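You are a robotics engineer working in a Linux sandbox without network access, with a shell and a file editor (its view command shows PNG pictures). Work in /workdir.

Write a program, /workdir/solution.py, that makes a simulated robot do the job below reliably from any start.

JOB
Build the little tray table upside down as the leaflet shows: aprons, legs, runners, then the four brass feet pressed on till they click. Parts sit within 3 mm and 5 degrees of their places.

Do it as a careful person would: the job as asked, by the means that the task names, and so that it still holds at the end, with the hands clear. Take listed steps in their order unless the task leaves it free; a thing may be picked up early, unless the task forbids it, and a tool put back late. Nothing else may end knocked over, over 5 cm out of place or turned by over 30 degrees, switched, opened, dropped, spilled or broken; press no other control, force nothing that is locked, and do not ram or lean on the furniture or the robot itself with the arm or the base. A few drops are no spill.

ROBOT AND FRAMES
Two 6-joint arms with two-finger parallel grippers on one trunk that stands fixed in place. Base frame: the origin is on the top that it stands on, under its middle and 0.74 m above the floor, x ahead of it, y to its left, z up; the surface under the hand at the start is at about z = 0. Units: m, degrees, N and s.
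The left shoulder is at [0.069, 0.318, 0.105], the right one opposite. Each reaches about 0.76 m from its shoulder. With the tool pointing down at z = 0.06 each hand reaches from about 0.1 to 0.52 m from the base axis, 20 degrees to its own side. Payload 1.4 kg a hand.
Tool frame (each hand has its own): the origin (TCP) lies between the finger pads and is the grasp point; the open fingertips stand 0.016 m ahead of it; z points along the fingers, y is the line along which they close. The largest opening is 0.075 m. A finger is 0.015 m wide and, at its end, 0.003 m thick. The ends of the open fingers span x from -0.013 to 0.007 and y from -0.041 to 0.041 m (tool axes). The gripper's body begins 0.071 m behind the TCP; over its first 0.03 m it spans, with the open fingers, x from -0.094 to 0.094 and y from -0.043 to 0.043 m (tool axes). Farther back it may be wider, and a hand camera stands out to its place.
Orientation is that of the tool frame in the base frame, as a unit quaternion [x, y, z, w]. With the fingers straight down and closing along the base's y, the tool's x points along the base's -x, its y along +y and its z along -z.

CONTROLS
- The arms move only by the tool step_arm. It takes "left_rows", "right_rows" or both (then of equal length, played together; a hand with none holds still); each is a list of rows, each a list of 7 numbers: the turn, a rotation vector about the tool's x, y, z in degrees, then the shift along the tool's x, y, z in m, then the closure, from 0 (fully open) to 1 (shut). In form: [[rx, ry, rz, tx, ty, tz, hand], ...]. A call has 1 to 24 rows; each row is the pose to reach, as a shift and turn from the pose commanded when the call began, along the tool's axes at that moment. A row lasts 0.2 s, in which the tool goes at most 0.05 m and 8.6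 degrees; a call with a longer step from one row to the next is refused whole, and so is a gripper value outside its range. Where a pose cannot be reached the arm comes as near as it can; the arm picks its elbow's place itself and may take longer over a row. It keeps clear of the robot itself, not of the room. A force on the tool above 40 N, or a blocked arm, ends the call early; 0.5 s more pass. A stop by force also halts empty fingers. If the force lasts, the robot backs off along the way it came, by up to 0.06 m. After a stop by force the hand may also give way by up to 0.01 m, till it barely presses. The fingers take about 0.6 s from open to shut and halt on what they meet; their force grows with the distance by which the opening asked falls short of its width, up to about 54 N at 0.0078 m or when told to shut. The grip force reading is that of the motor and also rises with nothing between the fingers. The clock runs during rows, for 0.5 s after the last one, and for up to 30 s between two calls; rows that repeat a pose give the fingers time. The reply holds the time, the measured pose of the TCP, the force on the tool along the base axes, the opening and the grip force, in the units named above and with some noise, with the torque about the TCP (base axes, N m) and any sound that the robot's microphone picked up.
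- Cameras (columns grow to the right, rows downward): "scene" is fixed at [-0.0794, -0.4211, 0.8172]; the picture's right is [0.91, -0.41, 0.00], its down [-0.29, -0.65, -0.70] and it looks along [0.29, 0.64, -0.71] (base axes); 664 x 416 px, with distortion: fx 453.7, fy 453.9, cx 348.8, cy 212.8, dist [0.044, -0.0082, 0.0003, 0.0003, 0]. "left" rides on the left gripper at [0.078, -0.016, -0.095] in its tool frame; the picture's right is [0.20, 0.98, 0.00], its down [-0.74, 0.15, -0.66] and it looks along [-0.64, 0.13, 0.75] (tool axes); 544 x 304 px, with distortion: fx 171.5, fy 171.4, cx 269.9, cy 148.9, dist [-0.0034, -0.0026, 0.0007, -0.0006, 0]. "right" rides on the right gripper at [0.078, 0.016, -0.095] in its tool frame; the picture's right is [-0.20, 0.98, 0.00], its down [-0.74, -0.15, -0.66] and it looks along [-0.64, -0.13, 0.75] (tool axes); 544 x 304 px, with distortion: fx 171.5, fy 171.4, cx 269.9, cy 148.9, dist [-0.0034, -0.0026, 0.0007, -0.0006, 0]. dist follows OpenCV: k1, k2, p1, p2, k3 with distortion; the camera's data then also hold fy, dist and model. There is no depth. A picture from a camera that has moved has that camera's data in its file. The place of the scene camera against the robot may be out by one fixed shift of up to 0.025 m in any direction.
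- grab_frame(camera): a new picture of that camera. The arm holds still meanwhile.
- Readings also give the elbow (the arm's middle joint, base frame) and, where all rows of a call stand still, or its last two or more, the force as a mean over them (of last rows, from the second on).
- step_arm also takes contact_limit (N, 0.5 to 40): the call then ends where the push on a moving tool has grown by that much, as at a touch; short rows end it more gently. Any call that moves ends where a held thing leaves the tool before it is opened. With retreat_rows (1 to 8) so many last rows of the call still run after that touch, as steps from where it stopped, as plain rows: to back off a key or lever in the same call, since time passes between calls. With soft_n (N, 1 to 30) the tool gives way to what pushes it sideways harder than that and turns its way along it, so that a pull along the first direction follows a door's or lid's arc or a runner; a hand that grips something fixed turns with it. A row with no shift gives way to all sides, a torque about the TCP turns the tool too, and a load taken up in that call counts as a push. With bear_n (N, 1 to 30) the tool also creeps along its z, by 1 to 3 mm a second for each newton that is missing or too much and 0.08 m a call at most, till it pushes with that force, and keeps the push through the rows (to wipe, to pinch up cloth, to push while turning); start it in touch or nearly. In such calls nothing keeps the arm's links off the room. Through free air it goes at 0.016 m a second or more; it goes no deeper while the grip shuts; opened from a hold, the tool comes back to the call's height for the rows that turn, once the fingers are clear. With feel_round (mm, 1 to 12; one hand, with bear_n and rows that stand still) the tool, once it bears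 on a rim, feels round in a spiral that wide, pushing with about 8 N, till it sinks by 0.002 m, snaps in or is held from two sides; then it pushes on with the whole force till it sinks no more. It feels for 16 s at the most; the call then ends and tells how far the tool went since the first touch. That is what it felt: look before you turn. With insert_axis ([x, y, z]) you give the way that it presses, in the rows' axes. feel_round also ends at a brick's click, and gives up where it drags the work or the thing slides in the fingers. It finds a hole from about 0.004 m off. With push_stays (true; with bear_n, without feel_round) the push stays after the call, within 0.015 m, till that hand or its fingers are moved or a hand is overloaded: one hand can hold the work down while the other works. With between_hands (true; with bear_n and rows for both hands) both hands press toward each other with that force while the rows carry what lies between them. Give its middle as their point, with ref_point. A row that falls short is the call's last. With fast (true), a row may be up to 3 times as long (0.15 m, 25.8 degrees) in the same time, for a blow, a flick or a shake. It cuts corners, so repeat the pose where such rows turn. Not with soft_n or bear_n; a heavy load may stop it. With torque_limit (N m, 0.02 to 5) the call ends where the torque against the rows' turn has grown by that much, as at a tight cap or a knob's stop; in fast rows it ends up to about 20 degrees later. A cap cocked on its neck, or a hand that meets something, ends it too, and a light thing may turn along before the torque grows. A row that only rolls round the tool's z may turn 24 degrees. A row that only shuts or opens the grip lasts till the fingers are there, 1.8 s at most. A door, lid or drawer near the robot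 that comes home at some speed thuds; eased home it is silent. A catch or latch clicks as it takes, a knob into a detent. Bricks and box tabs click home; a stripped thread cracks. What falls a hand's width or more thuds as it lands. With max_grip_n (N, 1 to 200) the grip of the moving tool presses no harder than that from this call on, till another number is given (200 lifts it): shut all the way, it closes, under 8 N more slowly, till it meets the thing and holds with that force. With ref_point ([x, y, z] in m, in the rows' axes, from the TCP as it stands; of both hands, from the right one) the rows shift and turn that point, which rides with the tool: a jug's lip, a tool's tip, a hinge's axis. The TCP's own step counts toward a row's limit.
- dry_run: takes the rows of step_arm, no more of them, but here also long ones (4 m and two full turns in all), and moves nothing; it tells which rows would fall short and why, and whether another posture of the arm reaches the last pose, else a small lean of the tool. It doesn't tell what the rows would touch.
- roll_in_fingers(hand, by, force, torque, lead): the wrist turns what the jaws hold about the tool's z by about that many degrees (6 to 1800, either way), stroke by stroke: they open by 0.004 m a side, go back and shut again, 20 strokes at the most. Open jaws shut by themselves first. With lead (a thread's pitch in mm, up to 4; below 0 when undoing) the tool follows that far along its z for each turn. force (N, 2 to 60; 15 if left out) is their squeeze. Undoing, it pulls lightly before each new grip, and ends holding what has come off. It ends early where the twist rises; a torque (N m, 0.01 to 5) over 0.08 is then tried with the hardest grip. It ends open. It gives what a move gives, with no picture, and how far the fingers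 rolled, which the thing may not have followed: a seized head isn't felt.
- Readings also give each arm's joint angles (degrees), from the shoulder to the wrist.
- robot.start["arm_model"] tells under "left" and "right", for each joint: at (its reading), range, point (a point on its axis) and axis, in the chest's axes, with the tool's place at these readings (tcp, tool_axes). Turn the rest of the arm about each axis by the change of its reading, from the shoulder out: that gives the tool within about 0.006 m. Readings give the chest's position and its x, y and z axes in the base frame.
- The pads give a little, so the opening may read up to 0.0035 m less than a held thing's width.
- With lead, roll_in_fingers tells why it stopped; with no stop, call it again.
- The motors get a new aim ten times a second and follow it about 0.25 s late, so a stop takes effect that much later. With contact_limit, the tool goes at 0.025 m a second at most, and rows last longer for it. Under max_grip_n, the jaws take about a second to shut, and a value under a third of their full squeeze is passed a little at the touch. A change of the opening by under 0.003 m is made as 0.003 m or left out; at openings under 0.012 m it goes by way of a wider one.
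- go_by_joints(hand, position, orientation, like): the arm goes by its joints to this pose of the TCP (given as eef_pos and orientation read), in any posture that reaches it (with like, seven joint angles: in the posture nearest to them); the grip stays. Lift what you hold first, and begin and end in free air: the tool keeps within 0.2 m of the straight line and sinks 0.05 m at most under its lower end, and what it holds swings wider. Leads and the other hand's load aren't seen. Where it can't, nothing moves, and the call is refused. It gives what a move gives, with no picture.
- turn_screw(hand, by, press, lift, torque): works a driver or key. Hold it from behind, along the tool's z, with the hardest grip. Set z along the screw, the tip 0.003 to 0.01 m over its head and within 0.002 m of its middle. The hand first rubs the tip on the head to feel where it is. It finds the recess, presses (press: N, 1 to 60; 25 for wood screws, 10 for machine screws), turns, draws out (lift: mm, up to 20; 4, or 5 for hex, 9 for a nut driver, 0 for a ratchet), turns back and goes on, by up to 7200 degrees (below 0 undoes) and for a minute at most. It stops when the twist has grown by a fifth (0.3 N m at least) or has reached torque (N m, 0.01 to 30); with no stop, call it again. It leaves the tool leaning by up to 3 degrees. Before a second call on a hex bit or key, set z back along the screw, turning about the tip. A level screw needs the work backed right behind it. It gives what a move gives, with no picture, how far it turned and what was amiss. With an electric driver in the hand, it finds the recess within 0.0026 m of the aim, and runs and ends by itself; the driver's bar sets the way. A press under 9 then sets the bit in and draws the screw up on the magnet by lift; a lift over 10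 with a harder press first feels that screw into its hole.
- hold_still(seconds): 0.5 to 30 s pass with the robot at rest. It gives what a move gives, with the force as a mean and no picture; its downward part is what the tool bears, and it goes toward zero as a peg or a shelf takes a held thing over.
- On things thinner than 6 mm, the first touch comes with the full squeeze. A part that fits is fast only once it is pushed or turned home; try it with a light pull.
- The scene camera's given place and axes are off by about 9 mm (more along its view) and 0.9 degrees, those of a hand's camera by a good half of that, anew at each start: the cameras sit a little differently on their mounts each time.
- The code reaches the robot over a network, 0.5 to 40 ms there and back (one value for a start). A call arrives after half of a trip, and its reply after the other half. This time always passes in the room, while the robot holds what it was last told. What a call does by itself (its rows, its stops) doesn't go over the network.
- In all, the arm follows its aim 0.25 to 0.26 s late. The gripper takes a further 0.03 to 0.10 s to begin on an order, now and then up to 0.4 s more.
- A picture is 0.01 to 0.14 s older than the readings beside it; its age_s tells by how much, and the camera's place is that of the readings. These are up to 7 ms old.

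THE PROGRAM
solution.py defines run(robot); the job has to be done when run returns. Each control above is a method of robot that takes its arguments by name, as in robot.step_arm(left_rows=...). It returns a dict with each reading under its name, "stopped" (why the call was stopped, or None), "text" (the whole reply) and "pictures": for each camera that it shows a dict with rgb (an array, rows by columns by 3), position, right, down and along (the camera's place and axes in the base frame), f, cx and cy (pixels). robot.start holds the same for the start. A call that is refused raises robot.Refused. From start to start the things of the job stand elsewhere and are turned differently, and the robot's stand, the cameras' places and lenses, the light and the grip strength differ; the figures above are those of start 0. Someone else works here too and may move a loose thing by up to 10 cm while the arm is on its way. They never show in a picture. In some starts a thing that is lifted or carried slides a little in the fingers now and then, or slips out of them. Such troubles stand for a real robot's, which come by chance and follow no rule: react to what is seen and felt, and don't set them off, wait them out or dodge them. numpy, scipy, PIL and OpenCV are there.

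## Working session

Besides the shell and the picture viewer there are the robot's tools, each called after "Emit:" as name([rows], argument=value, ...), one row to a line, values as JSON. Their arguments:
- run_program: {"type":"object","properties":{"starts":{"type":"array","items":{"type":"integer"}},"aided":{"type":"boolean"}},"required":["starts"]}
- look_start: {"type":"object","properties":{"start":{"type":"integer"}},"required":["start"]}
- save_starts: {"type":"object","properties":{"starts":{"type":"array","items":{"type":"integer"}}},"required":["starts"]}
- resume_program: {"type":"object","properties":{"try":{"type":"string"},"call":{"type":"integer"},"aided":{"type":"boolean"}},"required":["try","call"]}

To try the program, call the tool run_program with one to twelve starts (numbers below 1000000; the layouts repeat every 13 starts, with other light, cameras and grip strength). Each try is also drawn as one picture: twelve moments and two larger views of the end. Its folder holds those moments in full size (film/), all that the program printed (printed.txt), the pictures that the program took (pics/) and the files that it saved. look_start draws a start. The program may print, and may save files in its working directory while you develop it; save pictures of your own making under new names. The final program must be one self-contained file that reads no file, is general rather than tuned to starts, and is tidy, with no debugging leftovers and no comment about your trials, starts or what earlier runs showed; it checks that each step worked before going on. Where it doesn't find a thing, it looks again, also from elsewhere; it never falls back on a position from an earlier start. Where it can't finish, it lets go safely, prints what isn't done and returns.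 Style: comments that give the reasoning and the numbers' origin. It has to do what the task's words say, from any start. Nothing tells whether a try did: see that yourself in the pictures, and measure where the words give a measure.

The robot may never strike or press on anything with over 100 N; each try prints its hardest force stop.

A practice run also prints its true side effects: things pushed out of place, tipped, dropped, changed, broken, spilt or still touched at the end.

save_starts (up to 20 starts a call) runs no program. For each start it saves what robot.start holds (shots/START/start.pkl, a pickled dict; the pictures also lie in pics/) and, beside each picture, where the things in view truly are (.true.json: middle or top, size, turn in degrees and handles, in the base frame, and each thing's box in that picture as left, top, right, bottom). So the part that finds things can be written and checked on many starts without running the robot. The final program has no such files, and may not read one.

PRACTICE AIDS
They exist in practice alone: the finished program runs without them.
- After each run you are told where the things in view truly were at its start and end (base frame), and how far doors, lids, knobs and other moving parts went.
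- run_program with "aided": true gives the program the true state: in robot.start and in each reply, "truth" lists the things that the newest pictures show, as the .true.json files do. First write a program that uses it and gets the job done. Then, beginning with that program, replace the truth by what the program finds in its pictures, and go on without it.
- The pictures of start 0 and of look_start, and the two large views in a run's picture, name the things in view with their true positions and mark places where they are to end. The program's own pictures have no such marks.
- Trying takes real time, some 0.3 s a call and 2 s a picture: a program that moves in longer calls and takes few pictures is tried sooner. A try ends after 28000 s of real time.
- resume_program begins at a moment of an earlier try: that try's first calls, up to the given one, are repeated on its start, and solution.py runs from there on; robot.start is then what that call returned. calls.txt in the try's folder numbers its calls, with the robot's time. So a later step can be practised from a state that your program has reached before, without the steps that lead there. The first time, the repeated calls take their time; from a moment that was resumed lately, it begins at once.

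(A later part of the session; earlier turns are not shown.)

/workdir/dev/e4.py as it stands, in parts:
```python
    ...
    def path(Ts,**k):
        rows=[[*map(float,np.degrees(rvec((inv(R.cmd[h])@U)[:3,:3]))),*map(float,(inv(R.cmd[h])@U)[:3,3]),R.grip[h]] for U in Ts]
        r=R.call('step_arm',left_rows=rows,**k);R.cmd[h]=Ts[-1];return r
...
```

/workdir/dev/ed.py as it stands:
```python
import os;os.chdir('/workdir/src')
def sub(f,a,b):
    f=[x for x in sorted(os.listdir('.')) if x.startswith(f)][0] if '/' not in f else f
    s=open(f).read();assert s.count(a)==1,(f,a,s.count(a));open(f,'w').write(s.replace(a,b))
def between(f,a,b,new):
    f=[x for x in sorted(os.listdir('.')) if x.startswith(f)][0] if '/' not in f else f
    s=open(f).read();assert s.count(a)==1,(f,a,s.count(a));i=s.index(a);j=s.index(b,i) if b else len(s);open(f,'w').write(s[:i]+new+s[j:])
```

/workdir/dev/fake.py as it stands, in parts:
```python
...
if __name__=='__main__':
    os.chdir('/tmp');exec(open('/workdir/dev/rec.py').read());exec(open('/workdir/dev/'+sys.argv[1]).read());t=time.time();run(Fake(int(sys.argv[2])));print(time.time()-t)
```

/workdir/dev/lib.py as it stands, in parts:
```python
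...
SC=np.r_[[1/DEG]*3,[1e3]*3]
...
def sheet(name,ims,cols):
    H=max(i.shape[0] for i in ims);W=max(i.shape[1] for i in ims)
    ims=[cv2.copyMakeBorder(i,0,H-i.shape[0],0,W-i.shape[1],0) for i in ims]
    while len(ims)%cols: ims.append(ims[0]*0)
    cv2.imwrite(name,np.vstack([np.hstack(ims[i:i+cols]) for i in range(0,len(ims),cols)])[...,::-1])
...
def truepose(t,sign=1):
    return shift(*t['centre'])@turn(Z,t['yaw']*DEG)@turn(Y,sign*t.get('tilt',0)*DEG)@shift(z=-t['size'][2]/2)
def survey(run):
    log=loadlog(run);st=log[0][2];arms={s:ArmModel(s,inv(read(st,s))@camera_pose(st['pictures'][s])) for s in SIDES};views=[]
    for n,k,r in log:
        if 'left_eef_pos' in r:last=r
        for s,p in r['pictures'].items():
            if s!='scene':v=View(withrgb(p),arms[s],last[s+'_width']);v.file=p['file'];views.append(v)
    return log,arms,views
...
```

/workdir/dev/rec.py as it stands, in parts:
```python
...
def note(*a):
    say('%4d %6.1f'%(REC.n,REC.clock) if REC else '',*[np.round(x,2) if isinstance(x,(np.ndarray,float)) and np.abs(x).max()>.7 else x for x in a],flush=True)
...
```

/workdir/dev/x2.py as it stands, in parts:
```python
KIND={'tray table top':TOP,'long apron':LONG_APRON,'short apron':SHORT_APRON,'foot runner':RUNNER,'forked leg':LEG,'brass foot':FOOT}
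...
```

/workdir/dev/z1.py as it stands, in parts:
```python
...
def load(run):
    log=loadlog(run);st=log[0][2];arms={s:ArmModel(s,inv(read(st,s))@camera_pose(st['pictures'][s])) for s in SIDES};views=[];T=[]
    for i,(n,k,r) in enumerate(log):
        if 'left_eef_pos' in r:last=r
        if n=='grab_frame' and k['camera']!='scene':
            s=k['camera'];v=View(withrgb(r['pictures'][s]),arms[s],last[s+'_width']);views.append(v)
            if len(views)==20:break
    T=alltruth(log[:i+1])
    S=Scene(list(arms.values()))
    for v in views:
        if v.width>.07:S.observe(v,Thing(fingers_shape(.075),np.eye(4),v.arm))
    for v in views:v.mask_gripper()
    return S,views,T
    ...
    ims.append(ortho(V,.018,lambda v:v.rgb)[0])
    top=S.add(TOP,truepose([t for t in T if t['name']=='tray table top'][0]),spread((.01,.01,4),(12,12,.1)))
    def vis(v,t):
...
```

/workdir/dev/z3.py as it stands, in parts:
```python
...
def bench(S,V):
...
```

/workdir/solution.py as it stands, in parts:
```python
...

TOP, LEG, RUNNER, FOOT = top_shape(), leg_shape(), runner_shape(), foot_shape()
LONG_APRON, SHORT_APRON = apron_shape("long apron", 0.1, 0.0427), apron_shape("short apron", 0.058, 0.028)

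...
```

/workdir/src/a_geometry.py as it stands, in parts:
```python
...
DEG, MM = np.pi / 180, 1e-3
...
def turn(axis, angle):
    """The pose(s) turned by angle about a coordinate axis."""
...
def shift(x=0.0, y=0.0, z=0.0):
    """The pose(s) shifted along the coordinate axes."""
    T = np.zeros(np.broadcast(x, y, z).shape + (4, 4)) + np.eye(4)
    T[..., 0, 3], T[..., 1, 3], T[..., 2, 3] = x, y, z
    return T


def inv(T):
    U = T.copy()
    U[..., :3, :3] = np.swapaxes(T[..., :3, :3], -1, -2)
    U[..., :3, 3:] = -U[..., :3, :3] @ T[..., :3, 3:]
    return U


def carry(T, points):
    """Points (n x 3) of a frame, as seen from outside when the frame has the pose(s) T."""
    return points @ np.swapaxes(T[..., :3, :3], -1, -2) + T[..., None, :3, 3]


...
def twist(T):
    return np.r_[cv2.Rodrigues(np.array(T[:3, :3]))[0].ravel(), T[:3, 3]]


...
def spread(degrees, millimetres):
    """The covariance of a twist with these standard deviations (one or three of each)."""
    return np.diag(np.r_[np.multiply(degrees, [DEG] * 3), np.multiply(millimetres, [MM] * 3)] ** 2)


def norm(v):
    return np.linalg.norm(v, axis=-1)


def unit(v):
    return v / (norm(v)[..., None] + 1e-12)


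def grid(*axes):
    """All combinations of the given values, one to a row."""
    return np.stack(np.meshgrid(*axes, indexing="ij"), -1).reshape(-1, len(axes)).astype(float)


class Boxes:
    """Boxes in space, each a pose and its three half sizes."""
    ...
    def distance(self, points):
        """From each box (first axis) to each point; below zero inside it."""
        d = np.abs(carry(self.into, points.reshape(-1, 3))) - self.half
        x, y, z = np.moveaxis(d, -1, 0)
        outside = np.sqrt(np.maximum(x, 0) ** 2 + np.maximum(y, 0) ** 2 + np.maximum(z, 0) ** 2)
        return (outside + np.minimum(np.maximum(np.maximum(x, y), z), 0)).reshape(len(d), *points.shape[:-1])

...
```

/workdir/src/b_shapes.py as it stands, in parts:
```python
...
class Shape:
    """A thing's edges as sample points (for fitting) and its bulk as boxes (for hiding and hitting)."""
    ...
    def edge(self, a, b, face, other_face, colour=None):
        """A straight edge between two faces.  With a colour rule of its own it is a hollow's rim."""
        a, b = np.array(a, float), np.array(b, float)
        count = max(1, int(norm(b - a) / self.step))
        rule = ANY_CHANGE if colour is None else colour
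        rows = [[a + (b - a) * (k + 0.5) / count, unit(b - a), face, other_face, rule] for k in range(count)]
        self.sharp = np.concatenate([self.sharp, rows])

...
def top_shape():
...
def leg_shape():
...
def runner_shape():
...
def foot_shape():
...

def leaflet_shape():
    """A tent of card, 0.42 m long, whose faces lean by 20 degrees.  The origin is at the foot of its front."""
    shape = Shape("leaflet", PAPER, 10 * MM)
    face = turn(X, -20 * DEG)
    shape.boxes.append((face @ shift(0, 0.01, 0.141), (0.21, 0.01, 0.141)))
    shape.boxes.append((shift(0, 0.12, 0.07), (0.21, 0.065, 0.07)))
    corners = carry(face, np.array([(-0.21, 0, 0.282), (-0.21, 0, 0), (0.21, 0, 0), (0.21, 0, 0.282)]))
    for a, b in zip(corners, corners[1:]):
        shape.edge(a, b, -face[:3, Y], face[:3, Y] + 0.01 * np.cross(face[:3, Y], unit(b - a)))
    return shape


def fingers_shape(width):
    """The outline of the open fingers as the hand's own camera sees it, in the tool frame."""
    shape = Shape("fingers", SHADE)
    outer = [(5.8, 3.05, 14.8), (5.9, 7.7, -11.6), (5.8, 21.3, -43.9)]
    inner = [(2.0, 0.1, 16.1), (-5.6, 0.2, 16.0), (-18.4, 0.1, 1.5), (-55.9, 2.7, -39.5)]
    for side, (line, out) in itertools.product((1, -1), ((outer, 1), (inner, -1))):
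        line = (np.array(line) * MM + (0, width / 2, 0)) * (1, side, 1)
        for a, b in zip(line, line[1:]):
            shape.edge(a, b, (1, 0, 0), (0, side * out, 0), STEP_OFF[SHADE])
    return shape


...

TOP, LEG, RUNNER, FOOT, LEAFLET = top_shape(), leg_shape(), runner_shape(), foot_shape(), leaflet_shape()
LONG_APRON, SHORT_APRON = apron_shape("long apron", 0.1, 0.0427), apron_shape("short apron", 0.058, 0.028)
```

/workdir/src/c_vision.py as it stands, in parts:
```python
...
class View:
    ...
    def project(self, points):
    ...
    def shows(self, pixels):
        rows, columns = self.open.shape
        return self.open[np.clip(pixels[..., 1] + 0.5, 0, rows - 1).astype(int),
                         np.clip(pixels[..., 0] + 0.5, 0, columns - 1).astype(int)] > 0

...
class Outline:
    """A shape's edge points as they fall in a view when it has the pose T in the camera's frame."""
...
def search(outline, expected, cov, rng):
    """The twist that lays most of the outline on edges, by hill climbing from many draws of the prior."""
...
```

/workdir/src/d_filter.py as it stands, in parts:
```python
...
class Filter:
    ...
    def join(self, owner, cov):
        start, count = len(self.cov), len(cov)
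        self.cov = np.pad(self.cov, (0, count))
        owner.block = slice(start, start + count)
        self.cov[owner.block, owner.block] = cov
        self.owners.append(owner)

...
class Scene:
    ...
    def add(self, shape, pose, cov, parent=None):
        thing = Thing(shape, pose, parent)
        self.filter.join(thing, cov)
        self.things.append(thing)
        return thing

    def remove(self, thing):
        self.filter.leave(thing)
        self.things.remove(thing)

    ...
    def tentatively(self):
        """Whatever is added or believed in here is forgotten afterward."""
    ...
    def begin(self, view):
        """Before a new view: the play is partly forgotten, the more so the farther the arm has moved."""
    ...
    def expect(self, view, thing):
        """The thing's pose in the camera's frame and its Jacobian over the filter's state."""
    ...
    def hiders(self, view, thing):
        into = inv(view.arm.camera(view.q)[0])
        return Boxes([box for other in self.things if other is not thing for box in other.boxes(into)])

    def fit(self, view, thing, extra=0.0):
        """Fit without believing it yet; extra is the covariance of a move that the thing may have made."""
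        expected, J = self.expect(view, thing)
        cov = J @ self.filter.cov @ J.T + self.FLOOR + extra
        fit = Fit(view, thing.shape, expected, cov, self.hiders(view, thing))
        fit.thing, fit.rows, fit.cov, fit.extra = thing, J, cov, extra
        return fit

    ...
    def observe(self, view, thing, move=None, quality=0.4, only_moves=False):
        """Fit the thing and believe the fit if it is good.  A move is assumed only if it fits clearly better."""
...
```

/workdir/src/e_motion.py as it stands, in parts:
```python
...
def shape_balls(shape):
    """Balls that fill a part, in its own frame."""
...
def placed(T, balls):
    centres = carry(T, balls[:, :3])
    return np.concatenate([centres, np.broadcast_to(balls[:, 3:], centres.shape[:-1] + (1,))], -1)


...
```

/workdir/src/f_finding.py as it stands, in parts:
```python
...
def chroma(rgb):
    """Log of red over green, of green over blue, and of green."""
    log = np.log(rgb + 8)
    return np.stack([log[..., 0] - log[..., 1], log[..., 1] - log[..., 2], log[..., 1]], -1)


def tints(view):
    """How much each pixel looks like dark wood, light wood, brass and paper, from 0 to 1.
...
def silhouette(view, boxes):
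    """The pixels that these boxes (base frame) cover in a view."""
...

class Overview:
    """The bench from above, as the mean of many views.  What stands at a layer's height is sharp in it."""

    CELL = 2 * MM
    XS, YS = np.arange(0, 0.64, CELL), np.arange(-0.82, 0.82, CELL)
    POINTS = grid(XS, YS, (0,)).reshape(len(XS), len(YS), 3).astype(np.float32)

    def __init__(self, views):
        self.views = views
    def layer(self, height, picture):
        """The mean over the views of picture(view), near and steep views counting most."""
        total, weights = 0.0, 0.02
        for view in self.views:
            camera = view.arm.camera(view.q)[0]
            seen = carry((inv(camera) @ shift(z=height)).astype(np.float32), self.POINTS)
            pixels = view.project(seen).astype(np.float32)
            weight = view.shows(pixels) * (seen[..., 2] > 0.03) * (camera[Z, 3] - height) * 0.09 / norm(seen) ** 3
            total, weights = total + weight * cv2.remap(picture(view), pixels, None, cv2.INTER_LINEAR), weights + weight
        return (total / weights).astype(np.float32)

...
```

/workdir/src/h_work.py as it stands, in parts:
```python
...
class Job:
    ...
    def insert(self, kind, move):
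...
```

```bash
cd /workdir/dev && cat > /tmp/e.py <<'E'
import sys;sys.path.insert(0,'/workdir/dev')
from ed import *
between('b_','def leaflet_shape():','def fingers_shape','''def leaflet_shape():
    """A tent of card whose faces lean by 20 degrees.  The origin is 3 cm behind the foot of its front."""
    shape = Shape("leaflet", PAPER, 10 * MM)
    shape.box(0.21, 0.03, 0, MM)
    front = shift(y=-0.03) @ turn(X, -20 * DEG)
    shape.boxes += [(front @ shift(0, 0.04, 0.141), (0.21, 0.04, 0.141)), (shift(y=0.12), (0.21, 0.1, 0.14))]
    corners = carry(front, np.array([(-0.21, 0, 0.282), (-0.21, 0, 0), (0.21, 0, 0), (0.21, 0, 0.282)]))
    for a, b in zip(corners, corners[1:]):
        shape.edge(a, b, -front[:3, Y], front[:3, Y] + 0.01 * np.cross(front[:3, Y], unit(b - a)))
    return shape


def basket_shape():
    """The basket with its heap of cloth, which is only in the way."""
    shape = Shape("basket", BAMBOO)
    shape.box(0.125, 0.125, 0, 0.035)
    shape.box(0.09, 0.09, 0, 0.07)
    return shape


''')
sub('b_','TOP, LEG, RUNNER, FOOT, LEAFLET = top_shape(), leg_shape(), runner_shape(), foot_shape(), leaflet_shape()','TOP, LEG, RUNNER, FOOT = top_shape(), leg_shape(), runner_shape(), foot_shape()\nLEAFLET, BASKET = leaflet_shape(), basket_shape()')
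between('f_','class Overview:','','''class Search:
    """Where and how a shape may stand: the heights at which to look for it, its turns, and the doubt left."""

    def __init__(self, shape, heights, yaws, rest, degrees, millimetres):
        self.shape, self.heights, self.yaws, self.rest = shape, heights, np.array(yaws) * DEG, rest
        self.cov = spread(degrees, millimetres)


# Parts stand on the bench or 5 mm higher in a tray; a runner may lie askew on a tray's rim.
HALF_TURN = range(0, 180, 4)
SEARCHES = {search.shape: search for search in (
    Search(TOP, (0.018,), HALF_TURN, 0, (0, 0, 4), (12, 12, 0.1)),
    Search(LEAFLET, (0.005,), range(-130, -49, 4), 0, (0, 0, 3), (12, 12, 0.1)),
    Search(BASKET, (0.02,), range(0, 90, 10), 0, 1, 1),
    Search(LONG_APRON, (0.022,), HALF_TURN, 0.003, (0.3, 0.3, 2), (7, 5, 2.5)),
    Search(SHORT_APRON, (0.022,), HALF_TURN, 0.003, (0.3, 0.3, 3), (7, 5, 2.5)),
    Search(RUNNER, (0.018,), HALF_TURN, 0.008, (12, 3, 2), (6, 5, 7)),
    Search(LEG, (0.03, 0.06, 0.09), (0,), 0.003, (0.3, 0.3, 12), (7, 7, 2.5)),
    Search(FOOT, (0.012,), (0,), 0.003, (0.5, 0.5, 0), (5, 5, 2.5)))}


class Survey:
    """Finds things in a set of views.

    The views are laid over each other as seen from above; what stands at the height of such a layer
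    is sharp in it.  The likely spots are then tried by fitting the shape in the nearest views.
    """

    CELL = 2 * MM
    POINTS = (shift(0.32) @ np.c_[grid(np.arange(-160, 160) * CELL, np.arange(-460, 460) * CELL, (0, )),
                                  np.ones(320 * 920)].T).T[:, :3].reshape(320, 920, 3).astype(np.float32)

    def __init__(self, scene, views):
        self.scene, self.views = scene, views

    def layer(self, height, picture):
        """The mean over the views of picture(view), near and steep views counting most."""
        total, weights = 0.0, 0.02
        for view in self.views:
            camera = view.arm.camera(view.q)[0]
            seen = carry((inv(camera) @ shift(z=height)).astype(np.float32), self.POINTS)
            pixels = view.project(seen).astype(np.float32)
            weight = view.shows(pixels) * (seen[..., 2] > 0.03) * (camera[Z, 3] - height) * 0.09 / norm(seen) ** 3
            total = total + weight * cv2.remap(picture(view), pixels, None, cv2.INTER_LINEAR)
            weights = weights + weight
        return (total / weights).astype(np.float32)

    def unexplained(self, view, tint, but=None):
        """The pixels that no known thing of this tint covers, nor the leaflet with its drawings."""
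        boxes = [box for thing in self.scene.things if thing is not but and thing.shape.tint in (tint, PAPER)
                 for box in thing.boxes()]
        return ~silhouette(view, boxes)

    def likely(self, search, count):
        """The poses at which the shape's footprint is most filled with its tint, and the ground round it least."""
        tint, (half_x, half_y, _) = search.shape.tint, search.shape.boxes[0][1]
        layer = np.min([self.layer(height, lambda view: view.tints[..., tint] * self.unexplained(view, tint))
                        for height in search.heights], 0)
        margin = 0.012 + 0.1 * half_y
        cells = int((np.hypot(half_x, half_y) + margin) / self.CELL)
        side, answers = np.arange(-cells, cells + 1) * self.CELL, []
        for yaw in search.yaws:
            beyond = np.abs(carry(turn(Z, -yaw), grid(side, side, (0,))))[:, :2] - (half_x, half_y)
            beyond = beyond.max(1).reshape(len(side), -1)
            inside, around = beyond <= 0, (beyond > 0.3 * margin) & (beyond < margin)
            answers.append(cv2.filter2D(layer, -1, inside / inside.sum() - around / around.sum(),
                                        borderType=cv2.BORDER_CONSTANT))
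        best, which, poses = np.max(answers, 0), np.argmax(answers, 0), []
        while len(poses) < count and best.max() > 0.08:
            at = np.unravel_index(best.argmax(), best.shape)
            pose = shift(*self.POINTS[at][:2], search.rest) @ turn(Z, search.yaws[which[at]])
            best[(np.abs(carry(inv(pose), self.POINTS))[..., :2] < (half_x + margin, half_y + margin)).all(-1)] = 0
            if self.vacant(search.shape, pose):
                poses.append(pose)
        return poses

    def vacant(self, shape, pose):
        """Whether the shape could stand there without being deep in a known thing."""
        boxes = Boxes([box for thing in self.scene.things for box in thing.boxes()])
        return boxes.distance(placed(pose, shape_balls(shape))[:, :3]).min(initial=1) > 0.002

    def measure(self, thing, count=4, quality=0.25):
        """Fit the thing in the views that show it best.  Gives the mean quality of the fits."""
        def sight(view):
            expected = self.scene.expect(view, thing)[0]
            return (len(Outline(view, thing.shape, expected, self.scene.hiders(view, thing)))
                    / (norm(expected[:3, 3]) + 0.1) ** 2)

        fits = []
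        for view in sorted(self.views, key=sight, reverse=True)[:count]:
            self.scene.begin(view)
            fits.append(self.scene.observe(view, thing, quality=quality))
        return np.average([fit.quality * fit.good for fit in fits], weights=[fit.points + 1 for fit in fits])

    def colour(self, thing):
        """The thing's tint within its silhouettes: as a share of their pixels, and as a matched filter.

        The filter's answer is greatest for the true shape, whatever the contrast.
        """
        total, area = 0.0, 20
        for view in self.views:
            inside = silhouette(view, thing.boxes()) & (view.open > 0)
            if inside.any():
                inside &= self.unexplained(view, thing.shape.tint, but=thing)
                total, area = total + view.tints[inside, thing.shape.tint].sum(), area + inside.sum()
        return total / area, total / np.sqrt(area)

    def trial(self, search, pose):
        with self.scene.tentatively():
            thing = self.scene.add(search.shape, pose, search.cov)
            quality = self.measure(thing)
            return quality, *self.colour(thing), thing.pose

E
python3 /tmp/e.py
cat > z4.py <<'E'
from z3 import *
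def err(T,shape,P,top):
    best=None
    for t in T:
        if KIND.get(t['name']) is not None and KIND[t['name']].tint==shape.tint:
            d=norm(truepose(t)[:2,3]-P[:2,3])
            if d<.06 and(best is None or d<best[0]):best=(d,t)
    if not best:return 'none'
    t=best[1];Q=truepose(t);y=(np.degrees(np.arctan2(P[1,0],P[0,0]))-t['yaw']+90)%180-90
    return ('TRUE ' if KIND[t['name']] is shape and best[0]<.02 else 'wrong')+' %s %s yaw %.1f'%(t['name'],((P[:3,3]-Q[:3,3])*1e3).round(1),y)
if __name__=='__main__':
  for run in sys.argv[1:]:
    S,V,T=load(run);bench(S,V);O=Survey(S,V);t=time.time();print(run)
    se=SEARCHES[TOP];top=S.add(TOP,O.likely(se,1)[0],se.cov);print(O.measure(top,10,.6),time.time()-t)
    for sh in (LEAFLET,BASKET):
        se=SEARCHES[sh]
        for P in O.likely(se,2):
            q,c,m,P2=O.trial(se,P);print(sh.name,'q%.2f c%.2f m%.0f'%(q,c,m),P[:3,3],P2[:3,3],np.degrees(np.arctan2(P2[1,0],P2[0,0])).round(1),[(t['centre'],t['yaw']) for t in T if sh.name in t['name']])
            S.add(sh,P2,se.cov);break
    for sh in (LONG_APRON,SHORT_APRON,RUNNER,LEG,FOOT):
        se=SEARCHES[sh]
        for P in O.likely(se,7):
          for yaw in (range(0,180,30) if sh is LEG else (0,)):
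            q,c,m,P2=O.trial(se,P@turn(Z,yaw*DEG));print(sh.name,'q%.2f c%.2f m%.0f'%(q,c,m),(P2[:3,3]*1e3).round(),err(T,sh,P2,top))
        print(time.time()-t)
E
python3 z4.py 013_start14
```

```text
  File "/tmp/e.py", line 25
    between('f_','class Overview:','','''class Search:
                                      ^
SyntaxError: unterminated triple-quoted string literal (detected at line 137)
Traceback (most recent call last):
  File "/workdir/dev/z4.py", line 13, in <module>
    S,V,T=load(run);bench(S,V);O=Survey(S,V);t=time.time();print(run)
                                 ^^^^^^
NameError: name 'Survey' is not defined. Did you mean: 'survey'?
```

```bash
cd /workdir/dev && echo "''')" >> /tmp/e.py && python3 /tmp/e.py && python3 z4.py 013_start14
```

```text
013_start14
0.8192745543487965 4.244946241378784
leaflet q0.57 c0.32 m265 [0.506 0.134 0.   ] [0.514  0.1317 0.    ] -90.3 [([0.579, 0.131, 0.133], -90.0)]
basket q0.00 c0.70 m198 [ 0.308 -0.448  0.   ] [ 0.308 -0.448  0.   ] 0.0 [([0.305, -0.445, 0.018], -90.0)]
long apron q0.49 c0.70 m78 [ 364. -169.    4.] TRUE  long apron [-3.3  1.7 -1.2] yaw -0.2
long apron q0.00 c0.72 m85 [ 198. -122.    3.] wrong foot runner [  2.  -2. -10.] yaw -1.0
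long apron q0.00 c0.41 m50 [ 274. -172.    3.] wrong short apron [-3. -6. -2.] yaw 1.0
long apron q0.08 c0.40 m47 [ 322. -140.    3.] wrong short apron [ 0.4 27.6 -2.2] yaw -1.5
long apron q0.35 c0.63 m68 [265. 489.   3.] wrong foot runner [-3.  -1.8 -2.1] yaw 0.3
long apron q0.45 c0.67 m63 [ 410. -172.    3.] TRUE  long apron [-1.6  2.3 -1.6] yaw -0.2
long apron q0.04 c0.76 m88 [ 190. -111.    2.] wrong foot runner [ -5.5   8.9 -10.9] yaw 0.2
9.834455728530884
short apron q0.52 c0.62 m59 [ 320. -167.    4.] TRUE  short apron [-2.   1.3 -0.8] yaw -0.6
short apron q0.50 c0.62 m62 [ 275. -164.    4.] TRUE  short apron [-2.5  1.9 -1. ] yaw -0.4
short apron q0.38 c0.64 m50 [ 366. -128.    3.] wrong long apron [-0.5 42.9 -1.6] yaw 0.7
short apron q0.00 c0.79 m72 [ 194. -152.    3.] wrong foot runner [ -2. -32. -10.] yaw -1.0
short apron q0.00 c0.79 m71 [204. -82.   3.] wrong foot runner [  8.  38. -10.] yaw 3.0
short apron q0.32 c0.66 m56 [262. 520.   5.] wrong foot runner [-5.7 28.5 -0.1] yaw 0.5
short apron q0.36 c0.67 m58 [ 363. -212.    3.] wrong long apron [ -3.9 -40.7  -1.9] yaw 0.2
12.777153015136719
runner q0.59 c0.87 m116 [ 194. -118.   12.] TRUE  foot runner [-2.2  1.7 -0.6] yaw 0.1
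runner q0.69 c0.69 m81 [265. 492.   4.] TRUE  foot runner [-3.4  1.4 -1.2] yaw 0.4
runner q0.08 c0.75 m69 [ 369. -158.    7.] wrong long apron [ 1.7 13.3  2.4] yaw 1.1
runner q0.00 c0.40 m47 [ 322. -178.    8.] wrong short apron [ -0. -10.   3.] yaw 1.0
runner q0.00 c0.38 m48 [ 276. -176.    8.] wrong short apron [ -1. -10.   3.] yaw 1.0
runner q0.05 c0.70 m59 [ 410. -181.   10.] wrong long apron [-1.7 -6.8  5.3] yaw 1.1
runner q0.06 c0.44 m57 [ 178. -216.   11.] none
15.814777374267578
leg q0.62 c0.69 m56 [375. 481.   4.] TRUE  forked leg [ 0.2  1.4 -1.5] yaw -89.8
leg q0.62 c0.69 m56 [374. 482.   4.] TRUE  forked leg [-0.8  2.4 -1.7] yaw -89.0
leg q0.67 c0.69 m56 [376. 481.   4.] TRUE  forked leg [ 1.2  0.7 -1.7] yaw -0.1
leg q0.67 c0.69 m56 [375. 481.   4.] TRUE  forked leg [ 0.3  1.5 -1.5] yaw 0.5
leg q0.67 c0.69 m56 [374. 482.   4.] TRUE  forked leg [-0.8  2.4 -1.8] yaw 1.0
leg q0.62 c0.69 m56 [376. 480.   4.] TRUE  forked leg [ 1.   0.5 -1.6] yaw 89.8
leg q0.55 c0.69 m62 [371. 551.   4.] TRUE  forked leg [-4.4  0.7 -1.1] yaw -79.0
leg q0.53 c0.69 m62 [370. 549.   5.] TRUE  forked leg [-4.7 -0.8 -0.5] yaw -78.0
leg q0.24 c0.61 m55 [365. 543.   1.] TRUE  forked leg [-9.5 -6.6 -4. ] yaw -29.4
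leg q0.59 c0.69 m62 [371. 551.   4.] TRUE  forked leg [-3.6  0.6 -1.3] yaw 10.9
leg q0.55 c0.69 m62 [370. 550.   5.] TRUE  forked leg [-5.  -0.4 -0.4] yaw 12.0
leg q0.47 c0.69 m61 [371. 551.   3.] TRUE  forked leg [-3.7  0.6 -2.1] yaw 68.5
leg q0.59 c0.65 m40 [374. 411.   4.] TRUE  forked leg [-1.3  1.1 -1.7] yaw 89.0
leg q0.46 c0.66 m40 [377. 412.   3.] TRUE  forked leg [ 1.5  2.1 -2.5] yaw -24.5
leg q0.69 c0.65 m40 [373. 410.   4.] TRUE  forked leg [-2.4 -0.2 -1.6] yaw -2.0
leg q0.68 c0.65 m40 [374. 411.   4.] TRUE  forked leg [-1.2  1.2 -1.6] yaw -1.0
leg q0.68 c0.65 m41 [374. 412.   4.] TRUE  forked leg [-1.   2.  -1.5] yaw -0.4
leg q0.59 c0.65 m40 [372. 410.   4.] TRUE  forked leg [-2.5 -0.2 -1.6] yaw 88.1
leg q0.60 c0.55 m34 [377. 341.   4.] TRUE  forked leg [ 1.6  0.9 -2. ] yaw 88.3
leg q0.46 c0.55 m34 [379. 340.   3.] TRUE  forked leg [ 3.7  0.1 -2.1] yaw -74.1
leg q0.65 c0.55 m34 [373. 339.   3.] TRUE  forked leg [-2.  -0.9 -2.6] yaw -2.0
leg q0.65 c0.55 m34 [376. 341.   4.] TRUE  forked leg [ 1.1  1.  -1.9] yaw -1.0
leg q0.50 c0.55 m34 [378. 341.   4.] TRUE  forked leg [ 2.6  0.7 -2. ] yaw 15.2
leg q0.54 c0.56 m34 [374. 339.   4.] TRUE  forked leg [-0.9 -0.9 -2. ] yaw 78.6
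leg q0.00 c0.59 m41 [ 396. -592.    3.] none
leg q0.15 c0.51 m34 [ 401. -590.    2.] none
leg q0.08 c0.53 m35 [ 394. -593.    3.] none
leg q0.08 c0.50 m33 [ 395. -599.    4.] none
leg q0.00 c0.59 m40 [ 396. -592.    3.] none
leg q0.07 c0.52 m34 [ 399. -589.    3.] none
leg q0.00 c0.32 m8 [  10. -910.    3.] none
leg q0.00 c0.31 m8 [  10. -910.    3.] none
leg q0.00 c0.30 m8 [  10. -910.    3.] none
leg q0.00 c0.32 m8 [  10. -910.    3.] none
leg q0.00 c0.31 m8 [  10. -910.    3.] none
leg q0.00 c0.30 m8 [  10. -910.    3.] none
leg q0.00 c0.41 m17 [  10. -740.    3.] none
leg q0.00 c0.38 m16 [  10. -740.    3.] none
leg q0.00 c0.37 m15 [  10. -740.    3.] none
leg q0.00 c0.41 m17 [  10. -740.    3.] none
leg q0.00 c0.38 m16 [  10. -740.    3.] none
leg q0.00 c0.37 m15 [  10. -740.    3.] none
26.55002760887146
foot q0.76 c0.31 m9 [339. 448.   4.] TRUE  brass foot [-1.4  0.2 -1.8] yaw -87.0
foot q0.57 c0.38 m15 [164. 391.  -0.] TRUE  brass foot [-0.7  0.7 -0.8] yaw -49.0
foot q0.68 c0.18 m7 [298. 605.   3.] TRUE  brass foot [-2.7 -2.8  2.9] yaw -86.0
foot q0.07 c0.05 m1 [446. 425.   2.] TRUE  brass foot [-6.3  0.2  1.9] yaw 15.0
27.775218963623047
```

```bash
cd /workdir/dev && cat > /tmp/e.py <<'E'
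import sys;sys.path.insert(0,'/workdir/dev')
from ed import *
between('f_','class Search:','','''def tint_cover(view, thing, counted=True):
    """The sum of the thing's own tint over its silhouette, and the number of those pixels."""
    inside = silhouette(view, thing.boxes()) & (view.open > 0) & counted
    return np.array([view.tints[inside, thing.shape.tint].sum(), inside.sum()])


class Search:
    """How a shape is looked for: the heights of the layers, its turns, its likely height and the doubt left."""

    def __init__(self, heights, yaws, rest, degrees, millimetres, least_share=0.35):
        self.heights, self.yaws, self.rest = heights, np.array(yaws) * DEG, rest
        self.cov, self.least_share = spread(degrees, millimetres), least_share


# Parts stand on the bench or 5 mm higher in a tray, and a runner may lie askew on a tray's rim.
# Brass mirrors its surroundings, so only a small share of a foot shows its tint.
HALF_TURN = range(0, 180, 4)
SEARCHES = {
    TOP: Search((0.018,), HALF_TURN, 0, (0, 0, 4), (12, 12, 0.1)),
    LEAFLET: Search((0.005,), range(-130, -49, 4), 0, (0, 0, 3), (12, 12, 0.1), 0.1),
    BASKET: Search((0.02,), range(0, 90, 10), 0, 1, 1),
    LONG_APRON: Search((0.022,), HALF_TURN, 0.004, (0.3, 0.3, 2), (7, 5, 2.5)),
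    SHORT_APRON: Search((0.022,), HALF_TURN, 0.004, (0.3, 0.3, 3), (7, 5, 2.5)),
    RUNNER: Search((0.018,), HALF_TURN, 0.008, (12, 3, 2), (6, 5, 7)),
    LEG: Search((0.03, 0.06, 0.09), (0,), 0.004, (0.3, 0.3, 12), (7, 7, 2.5)),
    FOOT: Search((0.012,), (0,), 0.003, (0.5, 0.5, 0), (5, 5, 2.5), 0.08)}


class Trial:
    """A guess at a thing, fitted to a survey's views and scored, but not yet believed."""

    def __init__(self, survey, shape, pose, cov=None, favour=1.0):
        self.shape, self.cov = shape, SEARCHES[shape].cov if cov is None else cov
        with survey.scene.tentatively():
            thing = survey.scene.add(shape, pose, self.cov)
            self.quality = survey.measure(thing) if len(shape.sharp) else 1.0
            tint, area = survey.cover(thing)
            self.pose = thing.pose
        # Tint over root area is a matched filter: greatest for the true shape, whatever the contrast.
        self.score = favour * self.quality * tint / np.sqrt(area)
        self.share = tint / area
        self.good = self.quality > 0.25 and self.share > SEARCHES[shape].least_share


class Survey:
    """Finds things in a set of views.

    The views are laid over each other as seen from above; what stands at the height of such a layer
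    is sharp in it.  The likely spots are then tried by fitting the shape in the nearest views.
    """

    CELL = 2 * MM
    POINTS = (grid(range(320), range(-460, 460), (0,)) * CELL).reshape(320, -1, 3).astype(np.float32)
    KNOWN_TURN = spread((0.3, 0.3, 1.2), (4, 4, 2.5))

    def __init__(self, scene, views):
        self.scene, self.views = scene, views

    def layer(self, height, picture):
        """The mean over the views of picture(view), near and steep views counting most."""
        total, weights = 0.0, 0.02
        for view in self.views:
            camera = view.arm.camera(view.q)[0]
            seen = carry((inv(camera) @ shift(z=height)).astype(np.float32), self.POINTS)
            pixels = view.project(seen).astype(np.float32)
            weight = view.shows(pixels) * (seen[..., 2] > 0.03) * (camera[Z, 3] - height) * 0.09 / norm(seen) ** 3
            total = total + weight * cv2.remap(picture(view), pixels, None, cv2.INTER_LINEAR)
            weights = weights + weight
        return (total / weights).astype(np.float32)

    def unexplained(self, view, tint, but=None):
        """The pixels that no known thing of this tint covers, nor the leaflet with its drawings."""
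        return ~silhouette(view, [box for thing in self.scene.things for box in thing.boxes()
                                  if thing is not but and thing.shape.tint in (tint, PAPER)])

    def cover(self, thing):
        return sum(tint_cover(view, thing, self.unexplained(view, thing.shape.tint, but=thing))
                   for view in self.views) + (0, 20)

    def likely(self, shape, count):
        """The poses at which the shape's footprint is most filled with its tint, and the ground round it least."""
        search, (half_x, half_y, _) = SEARCHES[shape], shape.boxes[0][1]
        layer = np.min([self.layer(height, lambda view: view.tints[..., shape.tint] * self.unexplained(view, shape.tint))
                        for height in search.heights], 0)
        margin = 0.012 + 0.1 * half_y
        cells = int((np.hypot(half_x, half_y) + margin) / self.CELL)
        side, answers = np.arange(-cells, cells + 1) * self.CELL, []
        for yaw in search.yaws:
            beyond = np.abs(carry(turn(Z, -yaw), grid(side, side, (0,))))[:, :2] - (half_x, half_y)
            beyond = beyond.max(1).reshape(len(side), -1)
            inside, around = beyond <= 0, (beyond > 0.3 * margin) & (beyond < margin)
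            answers.append(cv2.filter2D(layer, -1, inside / inside.sum() - around / around.sum(),
                                        borderType=cv2.BORDER_CONSTANT))
        best, which, poses = np.max(answers, 0), np.argmax(answers, 0), []
        while len(poses) < count and best.max() > 0.2 * search.least_share:
            at = np.unravel_index(best.argmax(), best.shape)
            pose = shift(*self.POINTS[at][:2], search.rest) @ turn(Z, search.yaws[which[at]])
            best[(np.abs(carry(inv(pose), self.POINTS))[..., :2] < (half_x + margin, half_y + margin)).all(-1)] = 0
            if self.vacant(shape, pose, 0.004):
                poses.append(pose)
        return poses

    def vacant(self, shape, pose, depth=0.0):
        """Whether the shape's core could stand there, at most so deep in a known thing."""
        boxes = Boxes([box for thing in self.scene.things for box in thing.boxes()])
        return boxes.distance(carry(pose, shape_balls(shape)[:, :3])).min(initial=1) > 0.002 - depth

    def measure(self, thing):
        """Fit the thing in the views that show it best.  Gives the mean quality of the fits."""
        def sight(view):
            expected = self.scene.expect(view, thing)[0]
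            return (len(Outline(view, thing.shape, expected, self.scene.hiders(view, thing)))
                    / (norm(expected[:3, 3]) + 0.1) ** 2)

        # The top is large and sharp: it is what the arms' errors are learned from.
        count, quality = (10, 0.6) if thing.shape is TOP else (4, 0.25)
        fits = []
        for view in sorted(self.views, key=sight, reverse=True)[:count]:
            self.scene.begin(view)
            fits.append(self.scene.observe(view, thing, quality=quality))
        return np.average([fit.quality * fit.good for fit in fits], weights=[fit.points + 1 for fit in fits])

    def best_trial(self, shape, pose):
        if shape is not LEG:
            return Trial(self, shape, pose)
        # First the turn of the square block, then which way its slot runs.
        trial = max((Trial(self, shape, pose @ turn(Z, yaw * DEG)) for yaw in (0, 30, 60)), key=lambda t: t.score)
        return max(trial, Trial(self, shape, trial.pose @ turn(Z, np.pi / 2)), key=lambda t: t.score)

    def accept(self, shape, pose, cov):
        thing = self.scene.add(shape, pose, cov)
        if shape.tint in (DARK_WOOD, LIGHT_WOOD, BRASS):
            self.measure(thing)
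        return thing

    def find(self, wanted, earlier=(), guesses=10):
        """Add so many things of each shape to the scene, the clearest first.  Earlier things are tried too."""
        wanted = {shape: count for shape, count in wanted.items() if count > 0}
        trials = [self.best_trial(shape, pose) for shape in wanted for pose in self.likely(shape, guesses)]
        trials += [Trial(self, thing.shape, thing.pose, self.KNOWN_TURN, 1.2)
                   for thing in earlier if thing.shape in wanted]
        for trial in sorted(trials, key=lambda trial: -trial.score):
            note("trial", trial.shape.name, trial.pose[:3, 3] / MM, trial.quality, trial.share, trial.score, trial.good and wanted[trial.shape] and self.vacant(trial.shape, trial.pose))
            if trial.good and wanted[trial.shape] and self.vacant(trial.shape, trial.pose):
                self.accept(trial.shape, trial.pose, trial.cov)
                wanted[trial.shape] -= 1

    def square_up(self, legs):
        """Legs in a row straddle the rail, so their slots run along the row."""
        for count in range(len(legs), 2, -1):
            for row in itertools.combinations(legs, count):
                spots = np.array([leg.pose[:2, 3] for leg in row])
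                _, (_, across), ((x, y), _) = np.linalg.svd(spots - spots.mean(0), full_matrices=False)
                if across < 0.005:
                    for leg in row:
                        self.scene.remove(leg)
                        self.accept(LEG, shift(*leg.pose[:3, 3]) @ turn(Z, np.arctan2(y, x)), self.KNOWN_TURN)
                    return

    def roughness(self):
        """Where the bench shows fine detail in all views alike, as the rims of the trays do."""
        def detail(view):
            light = chroma(view.rgb)[..., 2]
            return np.clip(light - cv2.GaussianBlur(light, (0, 0), 5), -0.3, 0.3)

        return cv2.GaussianBlur(np.abs(self.layer(0.008, detail)), (0, 0), 2)

''')
E
python3 /tmp/e.py
cat > z5.py <<'E'
from z4 import *
import lib
LOGN=[]
lib.note=lambda *a:LOGN.append(a)
ims=[]
for run in sys.argv[1:]:
    S,V,T=load(run);bench(S,V);O=Survey(S,V);t=time.time();LOGN.clear()
    for w,g in (({TOP:1},1),({LEAFLET:1},2),({BASKET:1},2),({LONG_APRON:2,SHORT_APRON:2,RUNNER:2},10),({LEG:4},7),({FOOT:4},8)):O.find(w,guesses=g)
    O.square_up([t for t in S.things if t.shape is LEG])
    print(run,round(time.time()-t),len(S.things),'of',sum(x['name'] in KIND for x in T)+2)
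    top=S.things[0];tt=truepose([t for t in T if t['name']=='tray table top'][0]);fix=tt@inv(top.pose if abs(twist(inv(tt)@top.pose)[2])<1 else top.pose@turn(Z,np.pi))
    for th in S.things[1:]:
        if th.shape in KIND.values():
            e=err(T,th.shape,fix@th.pose,top);v=[float(x) for x in e.replace('[',' ').replace(']',' ').replace('yaw','').split()[-4:]] if e!='none' else [99]*4
            if not e.startswith('TRUE') or max(map(abs,v[:3]))>3.5 or (abs(v[3])>1.5 and th.shape is not FOOT):print('   ',th.shape.name,e)
        elif th.shape is LEAFLET:
            x=[t for t in T if 'leaflet' in t['name']][0];print('    leaflet',(twist(inv(shift(*x['centre'][:2])@turn(Z,x['yaw']*DEG)@shift(y=-.0665))@fix@th.pose)*SC).round(1))
    for sh in SEARCHES:
        a=[x for x in LOGN if x[1]==sh.name and x[6]];b=[x for x in LOGN if x[1]==sh.name and not x[6] and all(norm(x[2][:2]-y[2][:2])>70 for y in LOGN if y[6])]
        print('      %-12s'%sh.name,'taken',' '.join('%.2f/%.2f/%.0f'%x[3:6] for x in a),' best elsewhere',' '.join('%.2f/%.2f/%.0f'%x[3:6] for x in b[:2]))
    ims.append(np.repeat(np.clip(O.roughness()*2000,0,255).astype('u1')[::-1,::-1,None],3,2))
sheet('../pics/%s.png'%sys.argv[1],ims,2)
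E
sed -i 's/if len(views)==20:break/if len(views)==(99 if run.startswith("008") else 20):break/' z1.py
sed -i 's/^    T=alltruth(log\[:i+1\])/    T=alltruth(log[:i+1])\n    if len(views)>20:views=[views[k] for k in [0,1]+[2+14*a+j for a in (0,1) for j in (0,2,4,6,7,9,10,12,13)]] if len(views)==30 else views/' z1.py
(python3 z5.py 013_start13 013_start14 013_start15 013_start18 013_start19 013_start22 > /tmp/a.txt 2>&1 &  python3 z5.py 008_start16 008_start17 008_start20 008_start21 008_start24 008_start19 > /tmp/b.txt 2>&1; wait); cat /tmp/a.txt /tmp/b.txt
```

```text
013_start13 33 14 of 17
    leaflet [ 0.   0.  -0.1  1.   3.7 -0. ]
    leg TRUE  forked leg [ 4.7  1.5 -2.6] yaw 0.1
    leg TRUE  forked leg [ 4.7  1.6 -2.5] yaw -0.6
      top          taken 0.86/0.83/285  best elsewhere 
      leaflet      taken 0.64/0.35/175  best elsewhere 0.10/0.32/23
      basket       taken 1.00/0.66/217  best elsewhere 1.00/0.41/150
      long apron   taken 0.55/0.68/39 0.51/0.68/31  best elsewhere 0.16/0.19/1 0.09/0.01/0
      short apron  taken 0.49/0.64/26  best elsewhere 0.13/0.71/8
      runner       taken 0.66/0.85/76  best elsewhere 0.06/0.44/2 0.00/0.41/0
      leg          taken 0.73/0.71/49 0.72/0.72/47 0.69/0.71/43  best elsewhere 0.00/0.53/0
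      foot         taken 0.80/0.49/17 0.86/0.41/15 0.82/0.40/13 0.91/0.43/12  best elsewhere 0.00/0.14/0 0.00/0.11/0
013_start14 32 16 of 17
    leaflet [ 0.   0.  -0.8  1.9  6.1  0. ]
    leg TRUE  forked leg [ 3.9  0.1 -1.5] yaw -0.1
    leg TRUE  forked leg [ 5.2  1.3 -2.4] yaw 0.4
      top          taken 0.82/0.49/207  best elsewhere 
      leaflet      taken 0.57/0.32/151  best elsewhere 0.00/0.44/0
      basket       taken 1.00/0.70/198  best elsewhere 1.00/0.36/120
      long apron   taken 0.49/0.70/39 0.45/0.67/28  best elsewhere 0.00/0.21/0
      short apron  taken 0.50/0.62/31 0.52/0.62/31  best elsewhere 
      runner       taken 0.59/0.87/69 0.69/0.69/56  best elsewhere 0.06/0.44/3 0.05/0.34/2
      leg          taken 0.67/0.69/38 0.58/0.69/36 0.68/0.65/28 0.65/0.56/23  best elsewhere 0.20/0.49/7 0.19/0.41/3
      foot         taken 0.57/0.38/9 0.76/0.31/7 0.69/0.18/5  best elsewhere 0.24/0.05/0 0.00/0.12/0
013_start15 39 17 of 17
    leaflet [ 0.   0.  -1.3  2.2  7.1  0. ]
    runner wrong foot runner [ 24.9 -10.    2.8] yaw -0.3
    foot TRUE  brass foot [ 3.6  0.4 -1.2] yaw 61.3
    foot TRUE  brass foot [ 3.8  1.3 -1.8] yaw 16.3
    leg TRUE  forked leg [ 4.   0.7 -0.4] yaw 0.3
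    leg TRUE  forked leg [ 3.7  1.1 -0.1] yaw 0.2
      top          taken 0.89/0.97/327  best elsewhere 
      leaflet      taken 0.60/0.29/145  best elsewhere 0.35/0.20/55
      basket       taken 1.00/0.54/123  best elsewhere 1.00/0.39/91
      long apron   taken 0.67/0.75/39 0.58/0.73/31  best elsewhere 0.05/0.41/2
      short apron  taken 0.73/0.76/32 0.73/0.76/32  best elsewhere 0.62/0.71/30
      runner       taken 0.61/0.70/52 0.40/0.82/34  best elsewhere 0.08/0.41/3 0.08/0.36/3
      leg          taken 0.69/0.73/49 0.62/0.75/43 0.73/0.67/37 0.75/0.62/30  best elsewhere 0.08/0.46/2 0.00/0.39/0
      foot         taken 0.88/0.44/16 0.85/0.44/16 0.86/0.19/6 0.81/0.33/5  best elsewhere 0.00/0.07/0 0.00/0.06/0
013_start18 39 16 of 17
    leaflet [ 0.   0.  -0.1  0.8  3.7 -0. ]
      top          taken 0.89/0.51/234  best elsewhere 
      leaflet      taken 0.60/0.41/171  best elsewhere 0.00/0.45/0
      basket       taken 1.00/0.66/241  best elsewhere 1.00/0.47/172
      long apron   taken 0.63/0.73/53 0.62/0.69/42  best elsewhere 0.00/0.29/0
      short apron  taken 0.66/0.66/41 0.58/0.62/35  best elsewhere 
      runner       taken 0.69/0.88/75 0.36/0.72/32  best elsewhere 0.23/0.54/11 0.19/0.36/8
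      leg          taken 0.70/0.70/46 0.71/0.72/45 0.71/0.68/31 0.66/0.63/29  best elsewhere 0.21/0.52/8 0.00/0.46/0
      foot         taken 0.84/0.45/14 0.85/0.33/8 0.82/0.30/6  best elsewhere 0.38/0.08/1
013_start19 30 17 of 17
    leaflet [ 0.   0.   0.1 -4.8  4.5  0. ]
    long apron TRUE  long apron [ 4.  -0.1 -1.1] yaw 0.8
    short apron TRUE  short apron [ 4.  -0.7 -1. ] yaw 0.9
    short apron TRUE  short apron [ 3.9 -0.9 -1.2] yaw 0.9
    foot TRUE  brass foot [-3.6  0.3 -0. ] yaw 69.5
      top          taken 0.91/0.97/325  best elsewhere 
      leaflet      taken 0.64/0.28/151  best elsewhere 0.06/0.27/13
      basket       taken 1.00/0.56/133  best elsewhere 1.00/0.58/110
      long apron   taken 0.70/0.73/40 0.68/0.69/34  best elsewhere 0.00/0.31/0
      short apron  taken 0.68/0.70/31 0.63/0.61/27  best elsewhere 
      runner       taken 0.75/0.61/62 0.64/0.78/36  best elsewhere 0.08/0.36/4 0.00/0.28/0
      leg          taken 0.63/0.70/45 0.74/0.51/39 0.72/0.65/36 0.68/0.64/32  best elsewhere 0.12/0.58/3
      foot         taken 0.86/0.45/18 0.81/0.43/11 0.89/0.35/8 0.46/0.27/3  best elsewhere 
013_start22 29 17 of 17
    leaflet [ 0.   0.   0.4 -0.1  3.9  0. ]
    foot TRUE  brass foot [-0.4 -3.7 -9.7] yaw 53.0
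    leg TRUE  forked leg [ 2.2  3.9 -3.6] yaw -0.1
      top          taken 0.85/0.95/290  best elsewhere 
      leaflet      taken 0.74/0.34/201  best elsewhere 0.00/0.38/0
      basket       taken 1.00/0.65/236  best elsewhere 1.00/0.50/173
      long apron   taken 0.64/0.69/46 0.60/0.69/35  best elsewhere 0.00/0.12/0 0.00/0.50/0
      short apron  taken 0.66/0.68/35 0.55/0.60/29  best elsewhere 
      runner       taken 0.61/0.74/50 0.77/0.53/37  best elsewhere 0.00/0.24/0 0.00/0.29/0
      leg          taken 0.72/0.70/50 0.67/0.70/43 0.69/0.68/43 0.64/0.70/37  best elsewhere 0.09/0.49/2 0.00/0.32/0
      foot         taken 0.77/0.36/12 0.77/0.32/10 0.81/0.18/5 0.36/0.28/3  best elsewhere 0.00/0.03/0
008_start16 32 16 of 17
    leaflet [ 0.   0.   0.1 -2.6  3.4  0. ]
    leg TRUE  forked leg [-0.4  3.9 -1.5] yaw 0.3
      top          taken 0.84/0.94/279  best elsewhere 
      leaflet      taken 0.55/0.36/141  best elsewhere 0.34/0.29/68
      basket       taken 1.00/0.60/205  best elsewhere 1.00/0.37/125
      long apron   taken 0.53/0.75/41 0.43/0.62/25  best elsewhere 
      short apron  taken 0.55/0.82/35 0.55/0.68/28  best elsewhere 
      runner       taken 0.70/0.88/63 0.55/0.48/29  best elsewhere 0.00/0.34/0 0.00/0.40/0
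      leg          taken 0.64/0.70/42 0.69/0.67/39 0.65/0.66/36 0.66/0.65/34  best elsewhere 0.09/0.40/3 0.10/0.44/2
      foot         taken 0.71/0.30/8 0.73/0.29/7 0.75/0.24/5  best elsewhere 0.19/0.09/0 0.00/0.13/0
008_start17 30 17 of 17
    leaflet [ 0.   0.   0.9 -2.1  4.7 -0. ]
    runner TRUE  foot runner [ 3.7 -0.9 -0.2] yaw 0.8
    foot TRUE  brass foot [ 1.   1.4 -3.9] yaw -31.4
    foot TRUE  brass foot [-1.3  6.  -1.9] yaw 76.6
    leg TRUE  forked leg [-0.7  4.  -2. ] yaw 1.8
      top          taken 0.88/0.97/293  best elsewhere 
      leaflet      taken 0.62/0.25/137  best elsewhere 0.00/0.22/0
      basket       taken 1.00/0.56/100  best elsewhere 1.00/0.29/56
      long apron   taken 0.61/0.75/47 0.58/0.73/42  best elsewhere 0.00/0.46/0 0.00/0.31/0
      short apron  taken 0.57/0.69/29 0.46/0.74/27  best elsewhere 
      runner       taken 0.63/0.86/52 0.69/0.90/42  best elsewhere 0.00/0.34/0 0.00/0.30/0
      leg          taken 0.66/0.71/43 0.70/0.69/41 0.63/0.67/34 0.62/0.69/29  best elsewhere 0.17/0.63/6 0.07/0.55/2
      foot         taken 0.83/0.42/14 0.84/0.42/13 0.81/0.40/10 0.44/0.21/3  best elsewhere 0.00/0.05/0 0.00/0.02/0
008_start20 39 16 of 17
    leaflet [ 0.   0.  -0.1  1.6  4.1 -0. ]
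      top          taken 0.90/0.39/189  best elsewhere 
      leaflet      taken 0.60/0.27/140  best elsewhere 0.34/0.18/48
      basket       taken 1.00/0.60/178  best elsewhere 1.00/0.31/84
      long apron   taken 0.64/0.73/53 0.57/0.70/41  best elsewhere 0.13/0.41/5 0.00/0.44/0
      short apron  taken 0.60/0.71/41  best elsewhere 
      runner       taken 0.73/0.93/74 0.52/0.55/25  best elsewhere 0.16/0.48/7 0.07/0.49/4
      leg          taken 0.68/0.70/46 0.74/0.68/42 0.69/0.68/41 0.70/0.67/40  best elsewhere 0.14/0.46/3 0.14/0.39/3
      foot         taken 0.83/0.39/11 0.88/0.42/11 0.83/0.33/8 0.78/0.27/6  best elsewhere 
008_start21 34 17 of 17
    leaflet [ 0.   0.   0.2 -1.   3.6  0. ]
    leg TRUE  forked leg [ 3.7  1.  -1.6] yaw -0.2
    leg TRUE  forked leg [ 3.7  1.9 -1.3] yaw -0.8
      top          taken 0.86/0.91/297  best elsewhere 
      leaflet      taken 0.57/0.34/144  best elsewhere 0.00/0.35/0
      basket       taken 1.00/0.62/227  best elsewhere 1.00/0.39/143
      long apron   taken 0.56/0.68/41 0.56/0.67/40  best elsewhere 0.00/0.39/0
      short apron  taken 0.55/0.74/30 0.31/0.69/17  best elsewhere 
      runner       taken 0.73/0.76/53 0.55/0.54/31  best elsewhere 0.06/0.39/2 0.00/0.33/0
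      leg          taken 0.67/0.71/48 0.71/0.71/47 0.68/0.68/35 0.69/0.68/31  best elsewhere 0.10/0.46/2 0.08/0.41/2
      foot         taken 0.82/0.41/11 0.78/0.37/9 0.79/0.34/9 0.75/0.23/5  best elsewhere 
008_start24 31 17 of 17
    leaflet [ 0.   0.   0.6 -1.5  3.7  0. ]
      top          taken 0.86/0.95/301  best elsewhere 
      leaflet      taken 0.60/0.38/157  best elsewhere 
      basket       taken 1.00/0.60/207  best elsewhere 1.00/0.35/126
      long apron   taken 0.57/0.68/44 0.57/0.65/43  best elsewhere 0.00/0.35/0
      short apron  taken 0.54/0.65/26 0.58/0.62/25  best elsewhere 
      runner       taken 0.59/0.56/35 0.61/0.56/32  best elsewhere 0.00/0.42/0 0.00/0.28/0
      leg          taken 0.71/0.66/47 0.70/0.65/47 0.69/0.62/32 0.68/0.65/31  best elsewhere 0.08/0.53/2
      foot         taken 0.68/0.35/9 0.63/0.39/8 0.81/0.35/6 0.66/0.26/5  best elsewhere 0.00/0.12/0 0.00/0.10/0
008_start19 28 17 of 17
    leaflet [0.  0.  0.3 1.1 1.8 0. ]
    long apron TRUE  long apron [ 3.7 -0.7 -0.9] yaw 0.8
    long apron TRUE  long apron [ 4.  -0.7 -0.9] yaw 0.8
    short apron TRUE  short apron [ 4.1 -1.2 -0.9] yaw 0.9
    short apron TRUE  short apron [ 3.8 -1.3 -0.6] yaw 0.9
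      top          taken 0.91/0.95/313  best elsewhere 
      leaflet      taken 0.52/0.27/111  best elsewhere 0.00/0.20/0
      basket       taken 1.00/0.58/95  best elsewhere 1.00/0.26/52
      long apron   taken 0.67/0.72/42 0.71/0.75/40  best elsewhere 0.00/0.40/0
      short apron  taken 0.68/0.70/30 0.64/0.69/28  best elsewhere 0.27/0.24/4
      runner       taken 0.79/0.76/60 0.64/0.85/41  best elsewhere 0.22/0.44/9 0.00/0.25/0
      leg          taken 0.69/0.69/48 0.67/0.67/40 0.71/0.69/34 0.68/0.62/23  best elsewhere 0.10/0.47/2 0.10/0.38/1
      foot         taken 0.84/0.44/15 0.70/0.35/9 0.84/0.39/8 0.65/0.41/6  best elsewhere 
```

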